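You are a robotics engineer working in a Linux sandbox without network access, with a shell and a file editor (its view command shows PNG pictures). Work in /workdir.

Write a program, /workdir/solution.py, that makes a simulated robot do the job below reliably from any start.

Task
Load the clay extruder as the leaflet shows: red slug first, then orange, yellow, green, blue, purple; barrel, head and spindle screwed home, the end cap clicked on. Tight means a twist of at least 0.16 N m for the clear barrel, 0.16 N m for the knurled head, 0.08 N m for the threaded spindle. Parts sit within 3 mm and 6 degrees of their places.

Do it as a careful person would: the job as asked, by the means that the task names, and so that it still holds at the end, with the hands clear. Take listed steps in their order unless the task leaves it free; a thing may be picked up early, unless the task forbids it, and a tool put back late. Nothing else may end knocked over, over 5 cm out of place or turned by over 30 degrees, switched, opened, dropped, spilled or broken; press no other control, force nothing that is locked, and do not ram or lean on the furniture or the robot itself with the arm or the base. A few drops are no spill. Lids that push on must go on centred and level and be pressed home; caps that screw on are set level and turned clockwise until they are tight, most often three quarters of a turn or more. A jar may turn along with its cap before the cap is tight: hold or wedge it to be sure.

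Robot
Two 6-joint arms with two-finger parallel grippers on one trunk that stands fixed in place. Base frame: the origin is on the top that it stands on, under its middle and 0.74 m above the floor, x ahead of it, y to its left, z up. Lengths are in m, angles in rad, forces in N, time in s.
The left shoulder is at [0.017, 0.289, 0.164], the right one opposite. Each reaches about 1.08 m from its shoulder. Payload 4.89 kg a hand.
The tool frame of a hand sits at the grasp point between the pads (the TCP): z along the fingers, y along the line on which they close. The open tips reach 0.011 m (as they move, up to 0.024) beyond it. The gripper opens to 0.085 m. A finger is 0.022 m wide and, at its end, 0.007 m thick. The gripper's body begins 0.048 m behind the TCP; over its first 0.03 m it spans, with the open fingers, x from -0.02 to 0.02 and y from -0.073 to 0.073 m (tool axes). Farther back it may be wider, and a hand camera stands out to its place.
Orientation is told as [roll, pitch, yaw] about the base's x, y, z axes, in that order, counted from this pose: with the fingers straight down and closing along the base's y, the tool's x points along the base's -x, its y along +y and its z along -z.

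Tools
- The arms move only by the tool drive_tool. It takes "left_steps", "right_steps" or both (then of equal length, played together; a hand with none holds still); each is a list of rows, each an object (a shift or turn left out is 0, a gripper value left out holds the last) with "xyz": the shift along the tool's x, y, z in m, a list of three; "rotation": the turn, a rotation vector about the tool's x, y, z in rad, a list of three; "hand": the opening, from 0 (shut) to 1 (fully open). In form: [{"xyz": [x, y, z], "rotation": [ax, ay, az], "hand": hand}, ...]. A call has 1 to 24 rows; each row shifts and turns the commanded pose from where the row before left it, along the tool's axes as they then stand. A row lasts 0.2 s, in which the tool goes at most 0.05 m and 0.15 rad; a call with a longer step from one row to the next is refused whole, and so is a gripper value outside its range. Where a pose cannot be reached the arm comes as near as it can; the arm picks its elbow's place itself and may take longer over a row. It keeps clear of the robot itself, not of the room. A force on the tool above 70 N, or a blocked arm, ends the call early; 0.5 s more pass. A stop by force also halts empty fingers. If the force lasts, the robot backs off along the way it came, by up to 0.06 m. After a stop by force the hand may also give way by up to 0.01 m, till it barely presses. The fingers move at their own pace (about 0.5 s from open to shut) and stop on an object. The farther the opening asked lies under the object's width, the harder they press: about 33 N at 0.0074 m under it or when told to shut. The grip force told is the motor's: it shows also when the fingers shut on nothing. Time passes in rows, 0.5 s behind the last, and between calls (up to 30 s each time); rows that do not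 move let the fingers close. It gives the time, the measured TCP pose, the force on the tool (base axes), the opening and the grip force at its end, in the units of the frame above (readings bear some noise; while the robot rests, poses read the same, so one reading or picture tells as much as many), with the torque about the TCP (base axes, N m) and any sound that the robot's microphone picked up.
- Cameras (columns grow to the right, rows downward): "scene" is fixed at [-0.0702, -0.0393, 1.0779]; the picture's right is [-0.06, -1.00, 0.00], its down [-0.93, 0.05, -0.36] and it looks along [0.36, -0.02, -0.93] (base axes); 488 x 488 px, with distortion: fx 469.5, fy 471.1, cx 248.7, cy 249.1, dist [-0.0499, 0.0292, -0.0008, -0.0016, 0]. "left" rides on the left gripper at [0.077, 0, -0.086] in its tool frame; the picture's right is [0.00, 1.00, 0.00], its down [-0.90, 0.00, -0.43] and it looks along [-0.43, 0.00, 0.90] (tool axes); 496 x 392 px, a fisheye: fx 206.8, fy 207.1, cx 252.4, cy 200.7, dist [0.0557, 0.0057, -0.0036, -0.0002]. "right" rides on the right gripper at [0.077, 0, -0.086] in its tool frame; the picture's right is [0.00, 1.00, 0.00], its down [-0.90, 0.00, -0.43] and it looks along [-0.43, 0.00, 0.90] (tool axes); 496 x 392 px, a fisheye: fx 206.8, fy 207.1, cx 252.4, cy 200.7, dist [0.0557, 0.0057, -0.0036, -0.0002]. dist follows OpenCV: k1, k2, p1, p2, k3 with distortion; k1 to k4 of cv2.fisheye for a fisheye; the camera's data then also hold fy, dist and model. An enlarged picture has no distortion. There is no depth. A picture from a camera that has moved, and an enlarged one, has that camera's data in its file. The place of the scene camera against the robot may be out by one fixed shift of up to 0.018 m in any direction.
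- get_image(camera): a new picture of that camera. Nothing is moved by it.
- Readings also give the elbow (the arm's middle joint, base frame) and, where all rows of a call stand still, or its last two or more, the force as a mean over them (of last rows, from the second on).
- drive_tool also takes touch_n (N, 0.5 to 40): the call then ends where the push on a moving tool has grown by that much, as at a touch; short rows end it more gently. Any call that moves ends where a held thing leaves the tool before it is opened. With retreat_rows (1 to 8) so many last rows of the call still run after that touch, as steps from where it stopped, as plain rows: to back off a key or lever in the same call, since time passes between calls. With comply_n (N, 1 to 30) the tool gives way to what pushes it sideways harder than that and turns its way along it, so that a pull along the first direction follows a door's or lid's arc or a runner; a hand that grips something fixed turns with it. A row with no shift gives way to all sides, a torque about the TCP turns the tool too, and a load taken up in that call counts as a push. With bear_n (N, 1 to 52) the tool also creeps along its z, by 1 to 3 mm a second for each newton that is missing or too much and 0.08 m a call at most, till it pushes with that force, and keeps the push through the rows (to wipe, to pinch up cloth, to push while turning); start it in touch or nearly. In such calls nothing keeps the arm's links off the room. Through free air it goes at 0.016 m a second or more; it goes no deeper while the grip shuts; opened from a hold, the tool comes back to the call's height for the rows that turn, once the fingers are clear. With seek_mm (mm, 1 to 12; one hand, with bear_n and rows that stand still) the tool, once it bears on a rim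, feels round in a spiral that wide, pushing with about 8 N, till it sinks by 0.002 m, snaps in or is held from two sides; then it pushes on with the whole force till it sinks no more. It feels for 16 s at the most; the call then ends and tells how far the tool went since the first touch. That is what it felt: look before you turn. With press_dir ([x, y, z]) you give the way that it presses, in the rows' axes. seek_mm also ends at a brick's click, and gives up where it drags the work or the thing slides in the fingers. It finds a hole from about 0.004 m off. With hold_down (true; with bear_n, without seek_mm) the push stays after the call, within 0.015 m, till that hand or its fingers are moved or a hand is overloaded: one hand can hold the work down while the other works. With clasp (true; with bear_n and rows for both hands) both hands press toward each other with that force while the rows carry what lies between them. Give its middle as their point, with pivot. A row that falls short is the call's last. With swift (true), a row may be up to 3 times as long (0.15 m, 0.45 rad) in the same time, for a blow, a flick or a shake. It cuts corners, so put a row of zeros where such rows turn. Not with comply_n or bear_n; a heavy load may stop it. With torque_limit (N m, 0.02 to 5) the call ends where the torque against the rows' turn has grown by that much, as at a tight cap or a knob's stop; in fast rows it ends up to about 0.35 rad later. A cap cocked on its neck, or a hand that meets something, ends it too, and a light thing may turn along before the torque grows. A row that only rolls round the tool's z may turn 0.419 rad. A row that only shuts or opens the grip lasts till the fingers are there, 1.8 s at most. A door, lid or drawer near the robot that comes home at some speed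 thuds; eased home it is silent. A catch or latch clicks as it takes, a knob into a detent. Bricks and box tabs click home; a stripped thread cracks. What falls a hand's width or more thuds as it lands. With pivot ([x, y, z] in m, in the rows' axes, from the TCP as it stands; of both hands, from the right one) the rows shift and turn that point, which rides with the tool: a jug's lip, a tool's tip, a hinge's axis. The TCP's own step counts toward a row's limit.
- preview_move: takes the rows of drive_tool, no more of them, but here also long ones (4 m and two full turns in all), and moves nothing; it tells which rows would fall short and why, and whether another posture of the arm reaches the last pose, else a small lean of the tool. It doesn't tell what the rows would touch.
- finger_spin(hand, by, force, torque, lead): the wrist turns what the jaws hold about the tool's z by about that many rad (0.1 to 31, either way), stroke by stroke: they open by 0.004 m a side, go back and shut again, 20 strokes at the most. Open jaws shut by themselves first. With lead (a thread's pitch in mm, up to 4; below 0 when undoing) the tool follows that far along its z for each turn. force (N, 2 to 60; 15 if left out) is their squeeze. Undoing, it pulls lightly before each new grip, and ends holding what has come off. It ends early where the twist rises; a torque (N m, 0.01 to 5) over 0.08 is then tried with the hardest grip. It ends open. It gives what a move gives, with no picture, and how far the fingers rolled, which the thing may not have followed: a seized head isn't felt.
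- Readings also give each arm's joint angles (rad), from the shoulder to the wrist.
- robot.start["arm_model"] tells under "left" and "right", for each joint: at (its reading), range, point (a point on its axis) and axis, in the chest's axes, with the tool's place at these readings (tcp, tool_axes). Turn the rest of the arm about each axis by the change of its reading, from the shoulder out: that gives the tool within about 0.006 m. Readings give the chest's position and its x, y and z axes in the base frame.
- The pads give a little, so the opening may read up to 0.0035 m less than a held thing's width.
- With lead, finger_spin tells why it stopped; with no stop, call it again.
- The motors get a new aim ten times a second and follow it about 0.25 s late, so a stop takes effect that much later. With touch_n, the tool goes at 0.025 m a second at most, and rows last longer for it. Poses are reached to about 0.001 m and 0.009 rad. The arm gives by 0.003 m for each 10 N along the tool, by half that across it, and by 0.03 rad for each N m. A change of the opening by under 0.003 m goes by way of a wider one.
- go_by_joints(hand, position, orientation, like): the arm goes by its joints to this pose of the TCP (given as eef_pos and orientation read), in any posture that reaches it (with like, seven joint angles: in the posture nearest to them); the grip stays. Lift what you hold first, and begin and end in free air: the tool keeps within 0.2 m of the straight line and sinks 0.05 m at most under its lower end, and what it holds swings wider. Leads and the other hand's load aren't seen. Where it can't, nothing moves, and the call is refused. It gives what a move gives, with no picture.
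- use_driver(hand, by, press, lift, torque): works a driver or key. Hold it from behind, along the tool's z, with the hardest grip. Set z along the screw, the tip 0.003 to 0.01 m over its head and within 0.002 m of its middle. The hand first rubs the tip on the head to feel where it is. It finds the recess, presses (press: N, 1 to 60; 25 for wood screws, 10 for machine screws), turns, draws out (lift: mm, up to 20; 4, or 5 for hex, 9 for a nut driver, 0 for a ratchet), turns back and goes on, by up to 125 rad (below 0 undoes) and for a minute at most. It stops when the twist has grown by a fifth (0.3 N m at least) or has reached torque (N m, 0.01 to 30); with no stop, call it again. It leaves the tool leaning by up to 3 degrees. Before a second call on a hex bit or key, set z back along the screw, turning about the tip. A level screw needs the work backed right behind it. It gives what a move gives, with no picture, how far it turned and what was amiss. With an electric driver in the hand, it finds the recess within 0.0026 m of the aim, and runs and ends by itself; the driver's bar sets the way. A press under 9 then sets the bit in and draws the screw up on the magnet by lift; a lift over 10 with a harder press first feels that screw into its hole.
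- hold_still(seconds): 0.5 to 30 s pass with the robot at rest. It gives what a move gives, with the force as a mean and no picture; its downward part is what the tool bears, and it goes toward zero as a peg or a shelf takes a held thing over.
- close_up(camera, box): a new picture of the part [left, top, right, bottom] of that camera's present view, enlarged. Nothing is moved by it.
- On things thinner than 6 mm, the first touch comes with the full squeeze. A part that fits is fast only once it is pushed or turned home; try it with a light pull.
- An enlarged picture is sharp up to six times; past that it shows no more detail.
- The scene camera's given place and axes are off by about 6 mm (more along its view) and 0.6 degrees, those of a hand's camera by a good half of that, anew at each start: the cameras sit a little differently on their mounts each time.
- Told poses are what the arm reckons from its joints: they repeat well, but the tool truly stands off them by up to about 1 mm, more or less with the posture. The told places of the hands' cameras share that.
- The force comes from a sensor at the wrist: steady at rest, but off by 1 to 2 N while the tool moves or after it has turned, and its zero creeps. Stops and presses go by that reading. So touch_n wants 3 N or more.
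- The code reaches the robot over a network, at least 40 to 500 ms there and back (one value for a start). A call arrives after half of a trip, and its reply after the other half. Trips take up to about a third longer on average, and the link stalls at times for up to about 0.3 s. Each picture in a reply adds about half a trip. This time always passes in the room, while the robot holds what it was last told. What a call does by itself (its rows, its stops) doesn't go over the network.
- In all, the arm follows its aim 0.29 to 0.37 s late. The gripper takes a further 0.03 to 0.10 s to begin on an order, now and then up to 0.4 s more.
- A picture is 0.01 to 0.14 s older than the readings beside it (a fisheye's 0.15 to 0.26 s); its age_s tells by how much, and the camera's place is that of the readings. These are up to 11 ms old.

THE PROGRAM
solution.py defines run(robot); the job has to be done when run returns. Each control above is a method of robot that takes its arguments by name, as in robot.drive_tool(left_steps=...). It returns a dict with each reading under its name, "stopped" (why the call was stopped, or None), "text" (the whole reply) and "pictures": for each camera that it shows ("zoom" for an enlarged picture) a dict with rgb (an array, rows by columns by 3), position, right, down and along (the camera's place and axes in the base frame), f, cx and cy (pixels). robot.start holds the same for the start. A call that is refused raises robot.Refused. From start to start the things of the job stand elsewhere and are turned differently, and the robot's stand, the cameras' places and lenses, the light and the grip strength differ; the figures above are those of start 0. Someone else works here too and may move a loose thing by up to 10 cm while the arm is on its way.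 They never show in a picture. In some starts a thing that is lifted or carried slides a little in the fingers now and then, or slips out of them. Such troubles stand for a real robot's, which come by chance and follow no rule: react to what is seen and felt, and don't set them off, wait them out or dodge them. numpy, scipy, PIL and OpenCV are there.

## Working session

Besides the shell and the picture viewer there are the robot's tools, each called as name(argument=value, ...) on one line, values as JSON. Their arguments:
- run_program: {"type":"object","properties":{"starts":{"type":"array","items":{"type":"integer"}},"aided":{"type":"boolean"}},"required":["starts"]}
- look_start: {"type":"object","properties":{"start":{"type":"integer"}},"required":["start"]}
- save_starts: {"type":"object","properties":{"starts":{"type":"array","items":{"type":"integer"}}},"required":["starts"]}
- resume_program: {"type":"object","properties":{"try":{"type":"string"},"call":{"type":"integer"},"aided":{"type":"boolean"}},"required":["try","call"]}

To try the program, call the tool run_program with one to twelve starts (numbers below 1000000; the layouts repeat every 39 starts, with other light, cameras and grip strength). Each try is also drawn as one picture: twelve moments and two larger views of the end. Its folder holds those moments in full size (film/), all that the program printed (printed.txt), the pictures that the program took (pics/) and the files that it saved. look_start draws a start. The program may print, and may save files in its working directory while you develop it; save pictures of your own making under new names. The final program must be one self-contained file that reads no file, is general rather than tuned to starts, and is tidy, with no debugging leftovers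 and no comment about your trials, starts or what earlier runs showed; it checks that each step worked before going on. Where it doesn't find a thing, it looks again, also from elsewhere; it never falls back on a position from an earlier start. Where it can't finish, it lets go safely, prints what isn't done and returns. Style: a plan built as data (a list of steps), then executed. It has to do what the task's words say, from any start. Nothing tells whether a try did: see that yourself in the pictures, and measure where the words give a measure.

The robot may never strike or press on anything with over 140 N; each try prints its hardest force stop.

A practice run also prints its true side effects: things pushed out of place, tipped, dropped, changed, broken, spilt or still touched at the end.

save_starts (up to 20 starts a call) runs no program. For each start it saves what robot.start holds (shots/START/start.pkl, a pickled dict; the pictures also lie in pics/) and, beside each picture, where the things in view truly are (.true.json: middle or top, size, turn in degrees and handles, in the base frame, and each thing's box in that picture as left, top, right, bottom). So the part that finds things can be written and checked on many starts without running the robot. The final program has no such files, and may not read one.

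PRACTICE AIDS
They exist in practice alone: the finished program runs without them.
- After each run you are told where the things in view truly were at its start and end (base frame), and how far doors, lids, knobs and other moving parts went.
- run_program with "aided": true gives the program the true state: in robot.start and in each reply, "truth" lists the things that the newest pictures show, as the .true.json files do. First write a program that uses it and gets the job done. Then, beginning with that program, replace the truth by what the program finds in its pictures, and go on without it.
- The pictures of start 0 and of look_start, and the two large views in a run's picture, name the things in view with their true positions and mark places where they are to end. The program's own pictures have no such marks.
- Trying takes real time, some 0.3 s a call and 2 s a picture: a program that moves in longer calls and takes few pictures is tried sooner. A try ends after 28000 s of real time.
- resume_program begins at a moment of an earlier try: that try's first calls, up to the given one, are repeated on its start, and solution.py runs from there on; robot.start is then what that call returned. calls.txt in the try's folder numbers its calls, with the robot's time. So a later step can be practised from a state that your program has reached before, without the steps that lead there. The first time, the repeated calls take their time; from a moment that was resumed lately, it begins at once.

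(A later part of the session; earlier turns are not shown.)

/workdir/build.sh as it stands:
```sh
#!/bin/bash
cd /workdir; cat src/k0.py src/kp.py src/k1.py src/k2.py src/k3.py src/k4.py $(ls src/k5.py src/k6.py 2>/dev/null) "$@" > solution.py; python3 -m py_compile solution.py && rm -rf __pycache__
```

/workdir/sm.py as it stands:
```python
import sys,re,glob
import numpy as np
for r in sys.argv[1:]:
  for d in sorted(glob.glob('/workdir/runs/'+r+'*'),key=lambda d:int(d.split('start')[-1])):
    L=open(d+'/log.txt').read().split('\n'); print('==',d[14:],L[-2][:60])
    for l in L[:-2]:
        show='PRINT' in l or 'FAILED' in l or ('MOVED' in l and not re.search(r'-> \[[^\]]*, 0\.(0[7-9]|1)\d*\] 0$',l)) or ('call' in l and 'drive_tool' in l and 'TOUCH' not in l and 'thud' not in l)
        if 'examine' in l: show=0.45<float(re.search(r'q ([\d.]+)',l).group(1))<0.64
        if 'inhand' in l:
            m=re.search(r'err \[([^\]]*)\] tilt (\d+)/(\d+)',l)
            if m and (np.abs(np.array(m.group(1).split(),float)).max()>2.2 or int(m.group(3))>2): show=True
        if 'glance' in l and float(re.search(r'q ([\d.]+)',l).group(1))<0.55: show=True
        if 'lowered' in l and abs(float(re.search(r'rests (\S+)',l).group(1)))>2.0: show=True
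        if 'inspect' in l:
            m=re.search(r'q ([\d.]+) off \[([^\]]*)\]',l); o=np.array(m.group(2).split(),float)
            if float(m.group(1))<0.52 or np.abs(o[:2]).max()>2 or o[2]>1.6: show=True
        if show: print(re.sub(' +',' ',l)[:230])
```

```bash
cd /workdir && ls; ls runs | tail -30; ls start0/pics; ls tmp | head -50; cat dev/lg.py; cat dev/exq.py
```

```text
build.sh
dev
last.sh
mont.py
pics
runs
shots
sm.py
solution.py
src
src_bak1
src_bak2
start0
tmp
024_start3
025_start1
025_start11
025_start12
025_start15
025_start2
025_start21
025_start22
025_start4
025_start5
025_start7
025_start8
025_start9
026_start9
027_start1
028_start40
028_start45
028_start48
028_start49
028_start52
028_start53
028_start55
028_start56
028_start57
028_start58
028_start59
028_start62
029_start40
030_start48
031_start48
000_left.json
000_left.png
000_right.json
000_right.png
000_scene.json
000_scene.png
a.png
b.png
c.py
cal0r.npy
ed.py
ev.py
state.pkl
t.py
truth.json
exec(open('/workdir/dev/off.py').read())
import re,sys
BY={p.name:p for p in PARTS}
def nums(s): return np.array(s.replace(',',' ').split(),float)
class Run:
    def __init__(s,d):
        s.d=d; s.L=open(d+'/log.txt').read().split('\n'); s.pics=[None,None]+sorted(glob.glob(d+'/pics/*zoom.png'),key=lambda f:int(f.split('/')[-1].split('_')[0]))
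        l=[l for l in s.L if 'prepared' in l][0]; g=re.findall(r'\[([^\]]*)\]',l); s.socket=nums(g[0]); s.mount=nums(g[1])
        s.meta={m['k']:m for m in map(json.loads,open(d+'/meta.txt'))} if glob.glob(d+'/meta.txt') else {}
        V=[loadview(f) for f in s.pics[2:8]]
        s.cast=np.float32([0,*(np.median(np.concatenate([v.tones[::4,::4,1:].reshape(-1,2) for v in V]),0)-COLOURS['wood'])])
    def view(s,k): return loadview(s.pics[k],s.mount,s.cast,s.meta.get(k,{}).get('pos'))
    def tool(s,k):
        p=loadpic(s.pics[k]); A=np.array([p[w] for w in ('right','down','along')]); a=0.4443
        T=np.array([[0,1,0],[-np.cos(a),0,-np.sin(a)],[-np.sin(a),0,np.cos(a)]]); R=A.T@T
        return np.array(p['position'])-R@CAMERA_IN_TOOL,R
import re,sys,glob,collections,numpy as np
T=collections.defaultdict(list); F=collections.defaultdict(list); G=collections.defaultdict(list); B=[]
for d in sorted(sum([glob.glob(f'runs/{p}_*') for p in sys.argv[1:]],[])):
    for l in open(d+'/log.txt'):
        m=re.search(r'examine (.*?) pic (\d+) q ([\d.]+) \[[^\]]*\]( err \[([^\]]*)\] tilt (\d+)/(\d+))?',l)
        if m:
            k=m[1].split()[-1]; e=np.array(m[5].split(),float) if m[5] else np.full(3,99.)
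            if np.abs(e).max()<8:
                T[k].append((float(m[3]),np.hypot(*e[:2]),e[2],abs(int(m[6])-min(int(m[7]),180-int(m[7])))))
                if T[k][-1][3]>6 and 'start40' not in d: B.append(d[5:]+l[:130].strip())
            else: F[k].append(float(m[3]))
        m=re.search(r'glance (.*?) pic (\d+) q ([\d.]+)',l)
        if m and '028' in d: G[m[1].split()[-1]].append(float(m[3]))
for k,v in T.items():
    a=np.array(v); print('%-8s n%3d'%(k,len(v)),'q',np.sort(a[:,0])[:4],'xy max %.1f'%a[:,1].max(),'z %.1f..%.1f'%(a[:,2].min(),a[:,2].max()),'| false',sorted(F[k])[::-1][:4],'| glance',sorted(G[k])[:3])
print('\n'.join(B))
```

View /workdir/start0/pics/000_scene.png

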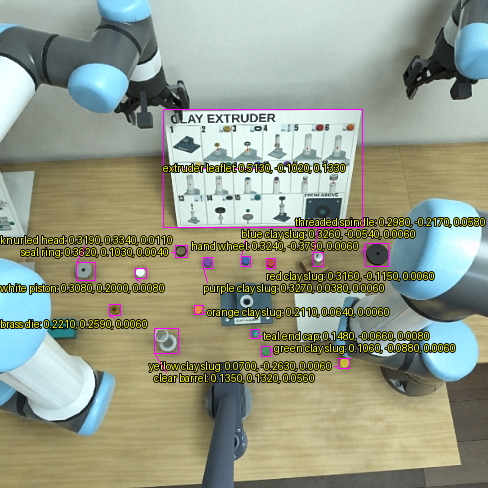

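```bash
cd /workdir && cp -r src src_bak3 && ./build.sh dev/log.py
```

```text
(no output)
```

run_program(starts=[40,53,63,64,65,78,80,81,82,83,85,86], aided=true)

```text
start 40: the program ran to its end; ended at 1799 s after 961 calls; force stops 0; side effects: none; picture: runs/032_start40/film.png
truly, at the start (base frame, m): brass die middle [0.364, 0.114, 0.006], turned 26.0 degrees; seal ring middle [0.377, -0.01, 0.004], turned 129.0 degrees; red clay slug middle [0.152, -0.298, 0.009], turned 87.0 degrees; orange clay slug middle [0.253, -0.436, 0.006], turned 64.0 degrees; yellow clay slug middle [0.125, -0.152, 0.006], turned 129.0 degrees; green clay slug middle [0.518, -0.289, 0.006], turned 54.0 degrees; blue clay slug middle [0.145, -0.089, 0.006], turned -102.0 degrees; purple clay slug middle [0.396, -0.076, 0.006], turned 83.0 degrees; white piston middle [0.377, 0.228, 0.008], turned 106.0 degrees; hand wheel middle [0.422, -0.172, 0.006], turned -80.0 degrees; clear barrel middle [0.034, -0.129, 0.056], turned -43.0 degrees; knurled head middle [0.202, 0.084, 0.011], turned 71.0 degrees; threaded spindle middle [0.331, -0.24, 0.058], turned -105.0 degrees; teal end cap middle [0.081, 0.098, 0.008], turned -154.0 degrees; extruder leaflet middle [0.572, -0.043, 0.133], turned -91.0 degrees; drilled pine block middle [0.331, -0.24, 0.018], turned -105.0 degrees
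truly, at the end (base frame, m): brass die middle [0.26, -0.05, 0.065], turned 28.0 degrees; seal ring middle [0.26, -0.049, 0.066], turned 129.0 degrees; red clay slug middle [0.26, -0.05, 0.076], turned 44.0 degrees; orange clay slug middle [0.26, -0.049, 0.088], turned 145.0 degrees; yellow clay slug middle [0.26, -0.05, 0.1], turned 138.0 degrees; green clay slug middle [0.26, -0.049, 0.112], turned 113.0 degrees; blue clay slug middle [0.261, -0.049, 0.124], turned -106.0 degrees; purple clay slug middle [0.261, -0.05, 0.136], turned 98.0 degrees; white piston middle [0.147, 0.272, 0.011], turned -174.0 degrees; hand wheel middle [0.422, -0.172, 0.006], turned -80.0 degrees; clear barrel middle [0.26, -0.05, 0.108], turned -66.0 degrees; knurled head middle [0.202, 0.084, 0.011], turned 71.0 degrees; threaded spindle middle [0.331, -0.24, 0.058], turned -105.0 degrees; teal end cap middle [0.119, 0.181, 0.008], turned -135.0 degrees; white glazed tile middle [0.219, -0.271, 0.003], turned -94.0 degrees
load the piston: it slipped out of the fingers
load the piston: the piston was not found
load the piston: the piston was not found
load the piston: the piston was not found
load the piston: the piston was not found
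load the piston: no view of the table
Not done: load the piston, tamp the piston, screw on the head, screw on the spindle, seat the hand wheel, click on the end cap

start 53: the program ran to its end; ended at 1117 s after 632 calls; force stops 0; side effects: none; picture: runs/032_start53/film.png
truly, at the start (base frame, m): brass die middle [0.375, 0.084, 0.006], turned 35.0 degrees; seal ring middle [0.249, -0.001, 0.004], turned 43.0 degrees; red clay slug middle [0.024, -0.21, 0.006], turned 140.0 degrees; orange clay slug middle [0.131, -0.029, 0.006], turned -73.0 degrees; yellow clay slug middle [0.278, -0.363, 0.006], turned -39.0 degrees; green clay slug middle [0.079, -0.279, 0.006], turned 151.0 degrees; blue clay slug middle [0.296, 0.006, 0.006], turned -173.0 degrees; purple clay slug middle [0.046, -0.125, 0.006], turned 88.0 degrees; white piston middle [0.007, 0.123, 0.008], turned -17.0 degrees; hand wheel middle [0.354, -0.41, 0.006], turned 166.0 degrees; clear barrel middle [0.289, -0.205, 0.056], turned 50.0 degrees; knurled head middle [0.29, -0.128, 0.011], turned -2.0 degrees; threaded spindle middle [0.364, -0.161, 0.058], turned -108.0 degrees; teal end cap middle [0.186, 0.009, 0.008], turned -169.0 degrees; extruder leaflet middle [0.51, -0.094, 0.133], turned -90.0 degrees; drilled pine block middle [0.364, -0.161, 0.018], turned -108.0 degrees
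truly, at the end (base frame, m): brass die middle [0.21, -0.1, 0.065], turned 35.0 degrees; seal ring middle [0.21, -0.1, 0.066], turned 43.0 degrees; orange clay slug middle [0.21, -0.1, 0.088], turned -86.0 degrees; yellow clay slug middle [0.21, -0.099, 0.1], turned 21.0 degrees; blue clay slug middle [0.21, -0.099, 0.124], turned -176.0 degrees; hand wheel middle [0.21, -0.1, 0.25], turned -118.0 degrees; clear barrel middle [0.21, -0.1, 0.108], turned 79.0 degrees; knurled head middle [0.21, -0.1, 0.164], turned 68.0 degrees; threaded spindle middle [0.21, -0.1, 0.213], turned -98.0 degrees; teal end cap middle [0.21, -0.1, 0.264], turned 176.0 degrees; drilled pine block middle [0.364, -0.161, 0.018], turned -108.0 degrees; extruder leaflet middle [0.51, -0.094, 0.133], turned -90.0 degrees; white glazed tile middle [0.18, -0.3, 0.003], turned -90.0 degrees
The extruder is loaded.

start 63: the program ran to its end; ended at 1193 s after 632 calls; force stops 0; side effects: none; picture: runs/032_start63/film.png
truly, at the start (base frame, m): brass die middle [0.396, 0.036, 0.006], turned -113.0 degrees; red clay slug middle [0.132, -0.244, 0.006], turned -80.0 degrees; orange clay slug middle [0.15, -0.036, 0.006], turned 7.0 degrees; yellow clay slug middle [0.368, -0.305, 0.006], turned 103.0 degrees; green clay slug middle [0.323, -0.44, 0.006], turned -38.0 degrees; blue clay slug middle [0.287, -0.239, 0.012], turned -55.0 degrees; purple clay slug middle [0.417, -0.16, 0.006], turned -35.0 degrees; white piston middle [0.259, 0.177, 0.008], turned -86.0 degrees; hand wheel middle [0.374, -0.038, 0.006], turned -122.0 degrees; clear barrel middle [0.282, 0.085, 0.056], turned -27.0 degrees; knurled head middle [0.39, 0.173, 0.011], turned 94.0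 degrees; threaded spindle middle [0.35, -0.189, 0.058], turned -95.0 degrees; teal end cap middle [0.342, 0.063, 0.008], turned -11.0 degrees; extruder leaflet middle [0.546, 0.011, 0.133], turned -90.0 degrees; drilled pine block middle [0.35, -0.189, 0.018], turned -95.0 degrees
truly, at the end (base frame, m): brass die middle [0.26, -0.051, 0.065], turned -113.0 degrees; yellow clay slug middle [0.26, -0.051, 0.1], turned 160.0 degrees; green clay slug middle [0.26, -0.05, 0.112], turned 37.0 degrees; blue clay slug middle [0.261, -0.05, 0.124], turned -33.0 degrees; purple clay slug middle [0.26, -0.05, 0.136], turned -9.0 degrees; white piston middle [0.261, -0.05, 0.15], turned -105.0 degrees; hand wheel middle [0.26, -0.05, 0.25], turned -108.0 degrees; clear barrel middle [0.26, -0.05, 0.108], turned -41.0 degrees; knurled head middle [0.26, -0.05, 0.164], turned 98.0 degrees; threaded spindle middle [0.26, -0.05, 0.213], turned -63.0 degrees; teal end cap middle [0.26, -0.05, 0.264], turned -11.0 degrees; drilled pine block middle [0.35, -0.189, 0.018], turned -95.0 degrees; white glazed tile middle [0.231, -0.255, 0.003], turned -91.0 degrees; extruder leaflet middle [0.546, 0.011, 0.133], turned -90.0 degrees
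seat the seal ring: the fingers met something on the way to the seal ring
seat the seal ring: the fingers met something on the way to the seal ring
The extruder is loaded.

start 64: the program ran to its end; ended at 1088 s after 598 calls; force stops 0; side effects: none; picture: runs/032_start64/film.png
truly, at the start (base frame, m): brass die middle [0.309, 0.218, 0.006], turned 120.0 degrees; seal ring middle [0.223, -0.087, 0.004], turned -85.0 degrees; red clay slug middle [0.354, -0.299, 0.006], turned 148.0 degrees; orange clay slug middle [0.184, -0.379, 0.006], turned 45.0 degrees; yellow clay slug middle [0.159, -0.082, 0.006], turned -121.0 degrees; green clay slug middle [0.227, -0.011, 0.006], turned -151.0 degrees; blue clay slug middle [0.363, 0.083, 0.006], turned -156.0 degrees; purple clay slug middle [0.298, -0.198, 0.012], turned -169.0 degrees; white piston middle [0.45, -0.084, 0.008], turned 177.0 degrees; hand wheel middle [0.424, -0.278, 0.006], turned 73.0 degrees; clear barrel middle [0.359, 0.145, 0.056], turned 51.0 degrees; knurled head middle [0.084, 0.188, 0.011], turned -25.0 degrees; threaded spindle middle [0.427, -0.165, 0.058], turned -116.0 degrees; teal end cap middle [0.224, 0.083, 0.008], turned 47.0 degrees; extruder leaflet middle [0.614, 0.081, 0.133], turned -92.0 degrees; drilled pine block middle [0.427, -0.165, 0.018], turned -116.0 degrees
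truly, at the end (base frame, m): brass die middle [0.31, -0.05, 0.065], turned 104.0 degrees; seal ring middle [0.31, -0.049, 0.066], turned -85.0 degrees; red clay slug middle [0.31, -0.05, 0.076], turned -161.0 degrees; orange clay slug middle [0.31, -0.05, 0.088], turned 86.0 degrees; yellow clay slug middle [0.311, -0.049, 0.1], turned -130.0 degrees; green clay slug middle [0.311, -0.05, 0.112], turned -174.0 degrees; blue clay slug middle [0.311, -0.049, 0.124], turned -163.0 degrees; purple clay slug middle [0.31, -0.05, 0.136], turned -152.0 degrees; white piston middle [0.31, -0.05, 0.15], turned -167.0 degrees; hand wheel middle [0.31, -0.049, 0.25], turned 104.0 degrees; clear barrel middle [0.31, -0.05, 0.108], turned 35.0 degrees; knurled head middle [0.31, -0.05, 0.164], turned -62.0 degrees; threaded spindle middle [0.31, -0.05, 0.213], turned -101.0 degrees; teal end cap middle [0.31, -0.05, 0.264], turned 32.0 degrees; drilled pine block middle [0.427, -0.165, 0.018], turned -116.0 degrees; white glazed tile middle [0.28, -0.25, 0.003], turned -90.0 degrees
The extruder is loaded.

start 65: the program ran to its end; ended at 939 s after 520 calls; force stops 0; side effects: none; picture: runs/032_start65/film.png
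truly, at the start (base frame, m): brass die middle [0.326, 0.221, 0.006], turned -94.0 degrees; seal ring middle [0.439, 0.189, 0.004], turned -179.0 degrees; red clay slug middle [0.287, 0.047, 0.006], turned 105.0 degrees; orange clay slug middle [0.193, 0.094, 0.006], turned -153.0 degrees; yellow clay slug middle [0.251, 0.001, 0.006], turned 0.0 degrees; green clay slug middle [0.13, -0.069, 0.006], turned 32.0 degrees; blue clay slug middle [0.414, -0.408, 0.006], turned -140.0 degrees; purple clay slug middle [0.468, -0.238, 0.006], turned 93.0 degrees; white piston middle [0.376, 0.193, 0.008], turned 109.0 degrees; hand wheel middle [0.426, -0.338, 0.006], turned 109.0 degrees; clear barrel middle [0.089, 0.039, 0.056], turned 59.0 degrees; knurled head middle [0.394, 0.083, 0.011], turned 14.0 degrees; threaded spindle middle [0.401, -0.219, 0.058], turned -111.0 degrees; teal end cap middle [0.398, -0.026, 0.008], turned -116.0 degrees; extruder leaflet middle [0.617, -0.063, 0.133], turned -93.0 degrees; drilled pine block middle [0.401, -0.219, 0.018], turned -111.0 degrees
truly, at the end (base frame, m): brass die middle [0.31, -0.05, 0.065], turned -109.0 degrees; seal ring middle [0.309, -0.049, 0.066], turned 165.0 degrees; red clay slug middle [0.31, -0.051, 0.076], turned 99.0 degrees; orange clay slug middle [0.311, -0.049, 0.088], turned -163.0 degrees; yellow clay slug middle [0.31, -0.05, 0.1], turned -22.0 degrees; blue clay slug middle [0.309, -0.05, 0.124], turned -86.0 degrees; purple clay slug middle [0.31, -0.049, 0.136], turned 127.0 degrees; white piston middle [0.309, -0.05, 0.15], turned 98.0 degrees; hand wheel middle [0.31, -0.049, 0.25], turned 154.0 degrees; clear barrel middle [0.31, -0.05, 0.108], turned 30.0 degrees; knurled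 head middle [0.31, -0.05, 0.164], turned 10.0 degrees; threaded spindle middle [0.31, -0.05, 0.213], turned -76.0 degrees; teal end cap middle [0.31, -0.05, 0.264], turned -116.0 degrees; white glazed tile middle [0.28, -0.25, 0.003], turned -90.0 degrees; drilled pine block middle [0.401, -0.219, 0.018], turned -111.0 degrees; extruder leaflet middle [0.617, -0.063, 0.133], turned -93.0 degrees
The extruder is loaded.

start 78: the program ran to its end; ended at 1040 s after 578 calls; force stops 0; side effects: none; picture: runs/032_start78/film.png
truly, at the start (base frame, m): brass die middle [0.221, 0.259, 0.006], turned 63.0 degrees; seal ring middle [0.362, 0.103, 0.004], turned -172.0 degrees; red clay slug middle [0.316, -0.115, 0.006], turned -15.0 degrees; orange clay slug middle [0.211, 0.064, 0.006], turned -71.0 degrees; yellow clay slug middle [0.07, -0.263, 0.006], turned 34.0 degrees; green clay slug middle [0.106, -0.088, 0.006], turned 66.0 degrees; blue clay slug middle [0.326, -0.054, 0.006], turned -92.0 degrees; purple clay slug middle [0.327, 0.038, 0.006], turned -13.0 degrees; white piston middle [0.308, 0.2, 0.008], turned 56.0 degrees; hand wheel middle [0.324, -0.379, 0.006], turned 117.0 degrees; clear barrel middle [0.135, 0.132, 0.056], turned 0.0 degrees; knurled head middle [0.319, 0.334, 0.011], turned 106.0 degrees; threaded spindle middle [0.298, -0.217, 0.058], turned -65.0 degrees; teal end cap middle [0.148, -0.066, 0.008], turned -61.0 degrees; extruder leaflet middle [0.513, -0.102, 0.133], turned -92.0 degrees; drilled pine block middle [0.298, -0.217, 0.018], turned -65.0 degrees
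truly, at the end (base frame, m): brass die middle [0.21, -0.05, 0.065], turned 48.0 degrees; seal ring middle [0.21, -0.049, 0.066], turned -170.0 degrees; red clay slug middle [0.21, -0.05, 0.076], turned 7.0 degrees; orange clay slug middle [0.21, -0.051, 0.088], turned -78.0 degrees; green clay slug middle [0.21, -0.05, 0.112], turned 56.0 degrees; blue clay slug middle [0.21, -0.05, 0.124], turned -83.0 degrees; purple clay slug middle [0.211, -0.05, 0.136], turned -8.0 degrees; white piston middle [0.21, -0.05, 0.15], turned 44.0 degrees; hand wheel middle [0.21, -0.05, 0.25], turned -168.0 degrees; clear barrel middle [0.21, -0.05, 0.108], turned -14.0 degrees; knurled head middle [0.21, -0.05, 0.164], turned 88.0 degrees; threaded spindle middle [0.21, -0.05, 0.213], turned -34.0 degrees; teal end cap middle [0.21, -0.05, 0.264], turned -61.0 degrees; extruder leaflet middle [0.513, -0.102, 0.133], turned -92.0 degrees; drilled pine block middle [0.298, -0.217, 0.018], turned -65.0 degrees; white glazed tile middle [0.18, -0.25, 0.003], turned -90.0 degrees
The extruder is loaded.

start 80: the program ran to its end; ended at 1015 s after 537 calls; force stops 0; side effects: none; picture: runs/032_start80/film.png
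truly, at the start (base frame, m): brass die middle [0.419, -0.149, 0.006], turned -123.0 degrees; seal ring middle [0.123, -0.043, 0.004], turned -18.0 degrees; red clay slug middle [0.469, -0.07, 0.006], turned -161.0 degrees; orange clay slug middle [0.129, 0.058, 0.006], turned 50.0 degrees; yellow clay slug middle [0.414, 0.001, 0.006], turned -69.0 degrees; green clay slug middle [0.377, -0.339, 0.006], turned -155.0 degrees; blue clay slug middle [0.326, 0.014, 0.006], turned 132.0 degrees; purple clay slug middle [0.321, -0.257, 0.012], turned 16.0 degrees; white piston middle [0.342, 0.218, 0.008], turned -140.0 degrees; hand wheel middle [0.465, -0.384, 0.006], turned -108.0 degrees; clear barrel middle [0.251, 0.05, 0.056], turned 38.0 degrees; knurled head middle [0.407, 0.071, 0.011], turned -49.0 degrees; threaded spindle middle [0.423, -0.237, 0.058], turned -79.0 degrees; teal end cap middle [0.147, 0.115, 0.008], turned -179.0 degrees; extruder leaflet middle [0.615, -0.108, 0.133], turned -88.0 degrees; drilled pine block middle [0.423, -0.237, 0.018], turned -79.0 degrees
truly, at the end (base frame, m): brass die middle [0.31, -0.1, 0.065], turned -108.0 degrees; seal ring middle [0.31, -0.1, 0.066], turned -32.0 degrees; red clay slug middle [0.31, -0.1, 0.076], turned -162.0 degrees; orange clay slug middle [0.311, -0.1, 0.088], turned 12.0 degrees; yellow clay slug middle [0.31, -0.099, 0.1], turned -58.0 degrees; green clay slug middle [0.31, -0.101, 0.112], turned -111.0 degrees; blue clay slug middle [0.31, -0.1, 0.124], turned 114.0 degrees; purple clay slug middle [0.311, -0.1, 0.136], turned 38.0 degrees; white piston middle [0.31, -0.1, 0.15], turned -157.0 degrees; hand wheel middle [0.31, -0.1, 0.25], turned -57.0 degrees; clear barrel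 middle [0.31, -0.1, 0.108], turned 23.0 degrees; knurled head middle [0.31, -0.1, 0.164], turned -64.0 degrees; threaded spindle middle [0.31, -0.1, 0.213], turned -46.0 degrees; teal end cap middle [0.31, -0.1, 0.264], turned 152.0 degrees; drilled pine block middle [0.423, -0.237, 0.018], turned -79.0 degrees; white glazed tile middle [0.247, -0.315, 0.003], turned -114.0 degrees
The extruder is loaded.

start 81: the program ran to its end; ended at 1012 s after 541 calls; force stops 0; side effects: none; picture: runs/032_start81/film.png
truly, at the start (base frame, m): brass die middle [0.154, 0.113, 0.006], turned 25.0 degrees; seal ring middle [0.301, 0.174, 0.004], turned 147.0 degrees; red clay slug middle [0.444, -0.099, 0.006], turned 53.0 degrees; orange clay slug middle [0.218, -0.115, 0.006], turned -144.0 degrees; yellow clay slug middle [0.326, -0.139, 0.014], turned -93.0 degrees; green clay slug middle [0.149, -0.266, 0.006], turned -64.0 degrees; blue clay slug middle [0.235, -0.009, 0.006], turned -74.0 degrees; purple clay slug middle [0.419, -0.363, 0.006], turned 93.0 degrees; white piston middle [0.324, 0.089, 0.008], turned 3.0 degrees; hand wheel middle [0.51, -0.255, 0.006], turned -104.0 degrees; clear barrel middle [0.296, 0.009, 0.056], turned -116.0 degrees; knurled head middle [0.181, 0.027, 0.011], turned -110.0 degrees; threaded spindle middle [0.395, -0.211, 0.058], turned -88.0 degrees; teal end cap middle [0.359, -0.001, 0.008], turned -43.0 degrees; extruder leaflet middle [0.592, 0.017, 0.133], turned -85.0 degrees; drilled pine block middle [0.395, -0.211, 0.018], turned -88.0 degrees
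truly, at the end (base frame, m): brass die middle [0.31, -0.1, 0.065], turned -5.0 degrees; seal ring middle [0.31, -0.1, 0.066], turned 117.0 degrees; red clay slug middle [0.31, -0.101, 0.076], turned 64.0 degrees; orange clay slug middle [0.31, -0.1, 0.088], turned -148.0 degrees; yellow clay slug middle [0.311, -0.1, 0.1], turned -95.0 degrees; green clay slug middle [0.309, -0.1, 0.112], turned -66.0 degrees; blue clay slug middle [0.311, -0.1, 0.124], turned -88.0 degrees; purple clay slug middle [0.31, -0.1, 0.136], turned 134.0 degrees; white piston middle [0.31, -0.1, 0.15], turned -13.0 degrees; hand wheel middle [0.31, -0.1, 0.25], turned -74.0 degrees; clear barrel middle [0.31, -0.1, 0.108], turned -131.0 degrees; knurled head middle [0.31, -0.1, 0.164], turned -149.0 degrees; threaded spindle middle [0.31, -0.1, 0.213], turned -68.0 degrees; teal end cap middle [0.31, -0.1, 0.264], turned -72.0 degrees; drilled pine block middle [0.395, -0.211, 0.018], turned -88.0 degrees; white glazed tile middle [0.28, -0.3, 0.003], turned -90.0 degrees
The extruder is loaded.

start 82: the program ran to its end; ended at 1194 s after 571 calls; force stops 0; side effects: none; picture: runs/032_start82/film.png
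truly, at the start (base frame, m): brass die middle [0.023, -0.156, 0.006], turned 117.0 degrees; seal ring middle [0.3, 0.199, 0.004], turned -110.0 degrees; red clay slug middle [0.138, -0.209, 0.012], turned 44.0 degrees; orange clay slug middle [0.164, -0.04, 0.006], turned 87.0 degrees; yellow clay slug middle [0.393, -0.061, 0.006], turned -25.0 degrees; green clay slug middle [0.311, -0.422, 0.006], turned -18.0 degrees; blue clay slug middle [0.216, -0.386, 0.006], turned 76.0 degrees; purple clay slug middle [0.3, -0.145, 0.006], turned 133.0 degrees; white piston middle [0.232, 0.114, 0.008], turned 91.0 degrees; hand wheel middle [0.415, -0.328, 0.006], turned -170.0 degrees; clear barrel middle [0.228, 0.184, 0.056], turned -88.0 degrees; knurled head middle [0.377, 0.01, 0.011], turned -28.0 degrees; threaded spindle middle [0.377, -0.211, 0.058], turned -113.0 degrees; teal end cap middle [0.26, 0.052, 0.008], turned 15.0 degrees; extruder leaflet middle [0.568, -0.02, 0.133], turned -92.0 degrees; drilled pine block middle [0.377, -0.211, 0.018], turned -113.0 degrees
truly, at the end (base frame, m): brass die middle [0.26, -0.05, 0.065], turned 87.0 degrees; seal ring middle [0.26, -0.049, 0.066], turned -125.0 degrees; red clay slug middle [0.26, -0.049, 0.076], turned 40.0 degrees; orange clay slug middle [0.26, -0.049, 0.088], turned 79.0 degrees; yellow clay slug middle [0.26, -0.051, 0.1], turned -16.0 degrees; green clay slug middle [0.26, -0.05, 0.112], turned 57.0 degrees; blue clay slug middle [0.259, -0.05, 0.124], turned 165.0 degrees; purple clay slug middle [0.259, -0.05, 0.136], turned 143.0 degrees; white piston middle [0.259, -0.05, 0.15], turned 74.0 degrees; hand wheel middle [0.26, -0.05, 0.25], turned -122.0 degrees; clear barrel middle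 [0.26, -0.05, 0.108], turned -99.0 degrees; knurled head middle [0.26, -0.05, 0.164], turned -24.0 degrees; threaded spindle middle [0.26, -0.05, 0.213], turned -80.0 degrees; teal end cap middle [0.26, -0.05, 0.264], turned 45.0 degrees; extruder leaflet middle [0.568, -0.02, 0.133], turned -92.0 degrees; drilled pine block middle [0.377, -0.211, 0.018], turned -113.0 degrees
The extruder is loaded.

start 83: the program ran to its end; ended at 1099 s after 595 calls; force stops 0; side effects: none; picture: runs/032_start83/film.png
truly, at the start (base frame, m): brass die middle [0.083, -0.144, 0.006], turned -101.0 degrees; seal ring middle [0.093, -0.065, 0.004], turned 29.0 degrees; red clay slug middle [0.185, -0.083, 0.006], turned 17.0 degrees; orange clay slug middle [0.079, -0.267, 0.006], turned 104.0 degrees; yellow clay slug middle [0.304, -0.392, 0.006], turned -175.0 degrees; green clay slug middle [0.147, -0.021, 0.006], turned 165.0 degrees; blue clay slug middle [0.105, -0.197, 0.006], turned 82.0 degrees; purple clay slug middle [0.097, 0.018, 0.006], turned -88.0 degrees; white piston middle [0.258, 0.123, 0.008], turned 4.0 degrees; hand wheel middle [0.378, -0.344, 0.006], turned 164.0 degrees; clear barrel middle [0.16, 0.145, 0.056], turned 67.0 degrees; knurled head middle [0.359, 0.028, 0.011], turned 112.0 degrees; threaded spindle middle [0.373, -0.149, 0.058], turned -79.0 degrees; teal end cap middle [0.233, 0.203, 0.008], turned 0.0 degrees; extruder leaflet middle [0.526, -0.088, 0.133], turned -90.0 degrees; drilled pine block middle [0.373, -0.149, 0.018], turned -79.0 degrees
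truly, at the end (base frame, m): brass die middle [0.26, -0.05, 0.065], turned -116.0 degrees; seal ring middle [0.26, -0.049, 0.066], turned 13.0 degrees; red clay slug middle [0.26, -0.05, 0.076], turned 14.0 degrees; orange clay slug middle [0.259, -0.049, 0.088], turned 89.0 degrees; yellow clay slug middle [0.26, -0.051, 0.1], turned -93.0 degrees; green clay slug middle [0.26, -0.05, 0.112], turned 143.0 degrees; blue clay slug middle [0.26, -0.05, 0.124], turned 80.0 degrees; purple clay slug middle [0.261, -0.05, 0.136], turned -111.0 degrees; white piston middle [0.26, -0.05, 0.15], turned -11.0 degrees; hand wheel middle [0.261, -0.05, 0.25], turned -136.0 degrees; clear barrel middle [0.26, -0.05, 0.108], turned 37.0 degrees; knurled head middle [0.26, -0.05, 0.164], turned 110.0 degrees; threaded spindle middle [0.26, -0.05, 0.213], turned -59.0 degrees; teal end cap middle [0.26, -0.05, 0.264], turned -18.0 degrees; extruder leaflet middle [0.526, -0.088, 0.133], turned -90.0 degrees; drilled pine block middle [0.373, -0.149, 0.018], turned -79.0 degrees
The extruder is loaded.

start 85: the program ran to its end; ended at 1018 s after 554 calls; force stops 0; side effects: none; picture: runs/032_start85/film.png
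truly, at the start (base frame, m): brass die middle [0.274, 0.267, 0.006], turned 80.0 degrees; seal ring middle [0.405, -0.061, 0.004], turned -31.0 degrees; red clay slug middle [0.348, -0.123, 0.006], turned 62.0 degrees; orange clay slug middle [0.213, -0.046, 0.01], turned -82.0 degrees; yellow clay slug middle [0.22, -0.412, 0.006], turned 88.0 degrees; green clay slug middle [0.129, -0.228, 0.006], turned 127.0 degrees; blue clay slug middle [0.347, 0.044, 0.006], turned 73.0 degrees; purple clay slug middle [0.281, -0.103, 0.014], turned -82.0 degrees; white piston middle [0.295, 0.044, 0.008], turned 135.0 degrees; hand wheel middle [0.359, -0.278, 0.006], turned 80.0 degrees; clear barrel middle [0.057, 0.189, 0.056], turned -57.0 degrees; knurled head middle [0.405, 0.217, 0.011], turned 116.0 degrees; threaded spindle middle [0.354, -0.184, 0.058], turned -83.0 degrees; teal end cap middle [0.335, 0.155, 0.008], turned -176.0 degrees; extruder leaflet middle [0.553, -0.033, 0.133], turned -87.0 degrees; drilled pine block middle [0.354, -0.184, 0.018], turned -83.0 degrees
truly, at the end (base frame, m): brass die middle [0.26, -0.05, 0.065], turned 65.0 degrees; seal ring middle [0.26, -0.051, 0.066], turned -16.0 degrees; red clay slug middle [0.26, -0.049, 0.076], turned 70.0 degrees; orange clay slug middle [0.26, -0.051, 0.088], turned -113.0 degrees; green clay slug middle [0.259, -0.05, 0.112], turned 145.0 degrees; blue clay slug middle [0.26, -0.05, 0.124], turned 73.0 degrees; purple clay slug middle [0.259, -0.05, 0.136], turned -73.0 degrees; white piston middle [0.26, -0.05, 0.15], turned 132.0 degrees; hand wheel middle [0.26, -0.05, 0.25], turned 125.0 degrees; clear barrel middle [0.26, -0.05, 0.108], turned -87.0 degrees; knurled head middle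 [0.26, -0.05, 0.164], turned 102.0 degrees; threaded spindle middle [0.26, -0.05, 0.213], turned -47.0 degrees; teal end cap middle [0.26, -0.05, 0.264], turned 168.0 degrees; drilled pine block middle [0.354, -0.184, 0.018], turned -83.0 degrees; extruder leaflet middle [0.553, -0.033, 0.133], turned -87.0 degrees; white glazed tile middle [0.23, -0.25, 0.003], turned -90.0 degrees
The extruder is loaded.

start 86: the program ran to its end; ended at 1170 s after 585 calls; force stops 0; side effects: none; picture: runs/032_start86/film.png
truly, at the start (base frame, m): brass die middle [0.166, -0.044, 0.006], turned -14.0 degrees; seal ring middle [0.348, -0.107, 0.004], turned -94.0 degrees; red clay slug middle [0.412, -0.228, 0.006], turned 42.0 degrees; orange clay slug middle [0.4, -0.312, 0.006], turned -45.0 degrees; yellow clay slug middle [0.225, -0.164, 0.012], turned -109.0 degrees; green clay slug middle [0.076, -0.104, 0.006], turned -18.0 degrees; blue clay slug middle [0.134, -0.253, 0.012], turned 14.0 degrees; purple clay slug middle [0.428, -0.08, 0.006], turned 76.0 degrees; white piston middle [0.361, 0.046, 0.008], turned 149.0 degrees; hand wheel middle [0.31, -0.314, 0.006], turned 51.0 degrees; clear barrel middle [0.199, 0.213, 0.017], turned -108.0 degrees; knurled head middle [0.345, 0.218, 0.011], turned 178.0 degrees; threaded spindle middle [0.312, -0.191, 0.058], turned -114.0 degrees; teal end cap middle [0.28, 0.102, 0.008], turned -30.0 degrees; extruder leaflet middle [0.563, -0.042, 0.133], turned -89.0 degrees; drilled pine block middle [0.312, -0.191, 0.018], turned -114.0 degrees
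truly, at the end (base frame, m): brass die middle [0.26, -0.05, 0.065], turned -31.0 degrees; seal ring middle [0.26, -0.05, 0.066], turned -78.0 degrees; red clay slug middle [0.26, -0.049, 0.076], turned 73.0 degrees; orange clay slug middle [0.261, -0.049, 0.088], turned 1.0 degrees; yellow clay slug middle [0.26, -0.051, 0.1], turned -87.0 degrees; green clay slug middle [0.26, -0.049, 0.112], turned -44.0 degrees; blue clay slug middle [0.259, -0.05, 0.124], turned -35.0 degrees; purple clay slug middle [0.26, -0.049, 0.136], turned 90.0 degrees; white piston middle [0.26, -0.05, 0.15], turned 147.0 degrees; hand wheel middle [0.26, -0.049, 0.25], turned 96.0 degrees; clear barrel middle [0.26, -0.05, 0.108], turned 98.0 degrees; knurled head middle [0.26, -0.05, 0.164], turned 162.0 degrees; threaded spindle middle [0.26, -0.05, 0.213], turned -82.0 degrees; teal end cap middle [0.26, -0.05, 0.264], turned -45.0 degrees; white glazed tile middle [0.17, -0.214, 0.003], turned -90.0 degrees; drilled pine block middle [0.312, -0.191, 0.018], turned -114.0 degrees
The extruder is loaded.
```

```bash
cd /workdir; python3 sm.py 032 | cut -c1-220; grep -n "piston" runs/032_start40/log.txt | cut -c1-200 | head -40
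```

```text
== 032_start40 1798.8 PRINT Not done: load the piston, tamp the piston, scr
 370.2 MOVED teal end cap [0.081, 0.098, 0.008] -> [0.141, 0.11, 0.008] 0
 430.1 lowered call 259 face-rests 2.4 xy [-0.1 -0.5]
 508.1 call 320 drive_tool [ 0.2614 -0.0502 0.1649] F [0.7, 0.5, 0.4] op 0.0287 the right tool went since the first touch: [0.0018, -0.0007, -0.0038] | stopped in row 3 : it sank and bears again, or is held from two side
 651.4 glance orange slug pic 78 q 0.52 moved [-1.2 -0.1 -0. ] before err [-0.3 0.1 0. ] tilt 0/0 z [0.0, 0.012] | after err [0.9 0.3 0. ] tilt 0
 853.5 PRINT load the piston: it slipped out of the fingers
1088.0 PRINT load the piston: the piston was not found
1324.4 PRINT load the piston: the piston was not found
1513.3 PRINT load the piston: the piston was not found
1686.7 PRINT load the piston: the piston was not found
1765.2 PRINT load the piston: no view of the table
1798.8 FAILED load the piston call 961 cpu 890
== 032_start53 1117.2 PRINT The extruder is loaded.
== 032_start63 1192.2 PRINT The extruder is loaded.
 290.4 MOVED seal ring [0.05, 0.289, 0.004] -> [0.096, 0.308, 0.004] 0
 352.9 PRINT seat the seal ring: the fingers met something on the way to the seal ring
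 372.4 PRINT seat the seal ring: the fingers met something on the way to the seal ring
== 032_start64 1088.1 PRINT The extruder is loaded.
 247.6 lowered call 153 face-rests 2.2 xy [-0.3 -0.3]
== 032_start65  939.3 PRINT The extruder is loaded.
== 032_start78 1039.5 PRINT The extruder is loaded.
 176.2 examine spindle pic 30 q 0.63 [ 0.2975 -0.217 0.0891] err [-0.7 -0.3 0.6] tilt 0/0 z [0.006, 0.109]
 849.3 examine spindle pic 100 q 0.63 [ 0.2973 -0.2171 0.0897] err [-1. -0.4 1.2] tilt 0/0 z [0.006, 0.109]
== 032_start80 1014.2 PRINT The extruder is loaded.
 215.6 MOVED seal ring [0.123, -0.043, 0.004] -> [0.138, -0.112, 0.004] 0
== 032_start81 1011.8 PRINT The extruder is loaded.
== 032_start82 1192.9 PRINT The extruder is loaded.
== 032_start83 1098.7 PRINT The extruder is loaded.
== 032_start85 1018.3 PRINT The extruder is loaded.
== 032_start86 1169.8 PRINT The extruder is loaded.
 280.8 inhand die pic 36 err [-0.1 0.2 2.4] tilt 0/0 z [0.067, 0.078]
 291.1 call 154 drive_tool [ 0.2591 -0.0492 0.0901] F [0.7, -0.9, 0.0] op 0.0212 the right tool went since the first touch: [-0.0009, 0.001, 0.0001] | stopped in row 3 : it sank and bears again, or is held from two sides
 291.1 lowered call 154 face-rests 2.4 xy [-0.3 0.2]
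 383.1 lowered call 209 face-rests -2.2 xy [-0. -0.2]
2:  63.8 prepared [ 0.2605 -0.0496  0.062 ] [-0.0002 -0.0021 -0.0014  0.0026 -0.0005 -0.0004] {'blue slug': [0.14, -0.09], 'hand wheel': [0.42, -0.17], 'purple slug': [0.39, -0.08], 'yellow slug': [0.
33: 260.1   examine piston pic 37 q 0.27 [0.5593 0.0568 0.0137] err [ 182.7 -171.8   -1.3] tilt 5/0 z [0.0, 0.016]
34: 273.3   examine piston pic 40 q 0.15 [0.6621 0.1332 0.0567] err [278.8 -95.1  45.6] tilt 63/0 z [0.0, 0.016]
35: 341.1   examine piston pic 46 q 0.68 [0.3773 0.2278 0.0178] err [ 0.3 -0.2  2.8] tilt 0/0 z [0.0, 0.016]
36: 344.8   glance piston pic 47 q 0.63 moved [-1.4 -0.1  0. ] before err [ 0.3 -0.2  0. ] tilt 0/0 z [0.0, 0.016] | after err [-0.1 -1.5 -0. ] til
37: 353.8   picked piston call 200 square True held [-0.0004  0.      0.0191] lean 0.002 op 0.0215 F [0.7, -0.5, -0.3]
41: 362.1 DONE make room for the piston call 204 cpu 98
129: 838.7   examine piston pic 107 q 0.65 [0.3399 0.2015 0.0176] err [-0.   0.5  2.6] tilt 0/0 z [0.0, 0.016]
130: 843.4   glance piston pic 108 q 0.57 moved [-1.3 -0.2 -0. ] before err [-0.1  0.5  0. ] tilt 0/0 z [0.0, 0.016] | after err [1.  1.3 0. ] tilt 0
131: 851.1   picked piston call 530 square True held [ 0.0005 -0.      0.0193] lean 0.004 op 0.0215 F [0.6, -0.5, -0.4]
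133: 853.5 PRINT load the piston: it slipped out of the fingers
134: 863.0   examine piston pic 110 q 0.22 [0.3051 0.0032 0.0095] err [ 157.5 -269.1   -8.5] tilt 5/90 z [-0.004, 0.026]
135: 928.1   examine piston pic 119 q 0.27 [-0.0221 -0.0239  0.0431] err [-169.2 -295.4   25.1] tilt 4/90 z [-0.004, 0.026]
136: 977.1   examine piston pic 121 q 0.27 [ 0.0103 -0.0325  0.0485] err [-136.8 -310.7   34.4] tilt 63/90 z [-0.004, 0.026]
137:1017.9   examine piston pic 129 q 0.39 [0.1477 0.2648 0.0137] err [ 0.  -0.2  2.5] tilt 88/90 z [-0.004, 0.026]
138:1028.0   examine piston pic 131 q 0.02 [0.2823 0.3552 0.069 ] err [142.3  83.2  58. ] tilt 89/90 z [-0.004, 0.026]
139:1040.0   examine piston pic 133 q 0.20 [ 0.1678 -0.3423  0.0052] err [  20.4 -614.3  -12.8] tilt 2/90 z [-0.004, 0.026]
140:1053.0   examine piston pic 135 q 0.01 [-0.0145  0.2899 -0.0132] err [-154.5   17.9  -24.1] tilt 90/90 z [-0.004, 0.026]
141:1088.0 PRINT load the piston: the piston was not found
142:1153.6   examine piston pic 149 q 0.29 [-0.0225 -0.0241  0.0438] err [-169.4 -295.3   25.8] tilt 6/90 z [-0.004, 0.026]
143:1202.6   examine piston pic 151 q 0.27 [ 0.0099 -0.0319  0.0458] err [-137.3 -310.2   31.7] tilt 63/90 z [-0.004, 0.026]
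144:1243.6   examine piston pic 159 q 0.41 [0.1477 0.2649 0.0139] err [-0.  -0.1  2.7] tilt 88/90 z [-0.004, 0.026]
145:1254.0   examine piston pic 161 q 0.17 [0.2407 0.3507 0.0358] err [93.6 85.  21.8] tilt 64/90 z [-0.004, 0.026]
146:1302.7   examine piston pic 169 q 0.19 [ 0.0381 -0.6119  0.0506] err [-115.9 -883.9   39.5] tilt 89/90 z [-0.004, 0.026]
147:1324.4   examine piston pic 171 q 0.23 [0.5301 0.0353 0.052 ] err [ 376.1 -236.5   41.4] tilt 93/90 z [-0.004, 0.026]
148:1324.4 PRINT load the piston: the piston was not found
149:1391.8   examine piston pic 179 q 0.22 [-0.0105  0.0364  0.0587] err [-157.5 -229.6   44.2] tilt 59/90 z [-0.004, 0.026]
150:1407.6   examine piston pic 181 q 0.29 [ 0.0262 -0.0235  0.0451] err [-119.1 -294.8   27.4] tilt 15/90 z [-0.004, 0.026]
151:1448.2   examine piston pic 189 q 0.39 [0.1463 0.2796 0.0142] err [-0.   0.6  2.7] tilt 86/90 z [-0.004, 0.026]
152:1461.8   examine piston pic 191 q 0.19 [ 0.1683 -0.342   0.0069] err [  20.9 -614.   -11. ] tilt 3/90 z [-0.004, 0.026]
153:1513.3   examine piston pic 199 q 0.28 [0.5259 0.0358 0.0623] err [ 372.6 -236.    48.3] tilt 64/90 z [-0.004, 0.026]
154:1513.3 PRINT load the piston: the piston was not found
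155:1581.0   examine piston pic 207 q 0.22 [-0.0241 -0.0368  0.0603] err [-174.7 -313.9   46.1] tilt 62/90 z [-0.004, 0.026]
156:1638.6   examine piston pic 214 q 0.45 [0.1463 0.2798 0.0128] err [-0.   0.8  1.5] tilt 87/90 z [-0.004, 0.026]
157:1686.7   examine piston pic 222 q 0.22 [0.5233 0.0274 0.0664] err [ 370.3 -245.1   51.8] tilt 59/90 z [-0.004, 0.026]
158:1686.7 PRINT load the piston: the piston was not found
159:1736.9   examine piston pic 230 q 0.19 [-0.0328  0.0074 -0.0001] err [-179.7 -265.6  -18. ] tilt 8/90 z [-0.004, 0.026]
160:1765.2   examine piston pic 232 q 0.24 [ 0.0068 -0.0189  0.0163] err [-140.2 -297.4    2.9] tilt 70/90 z [-0.004, 0.026]
161:1765.2 PRINT load the piston: no view of the table
162:1798.8 FAILED load the piston call 961 cpu 890
```

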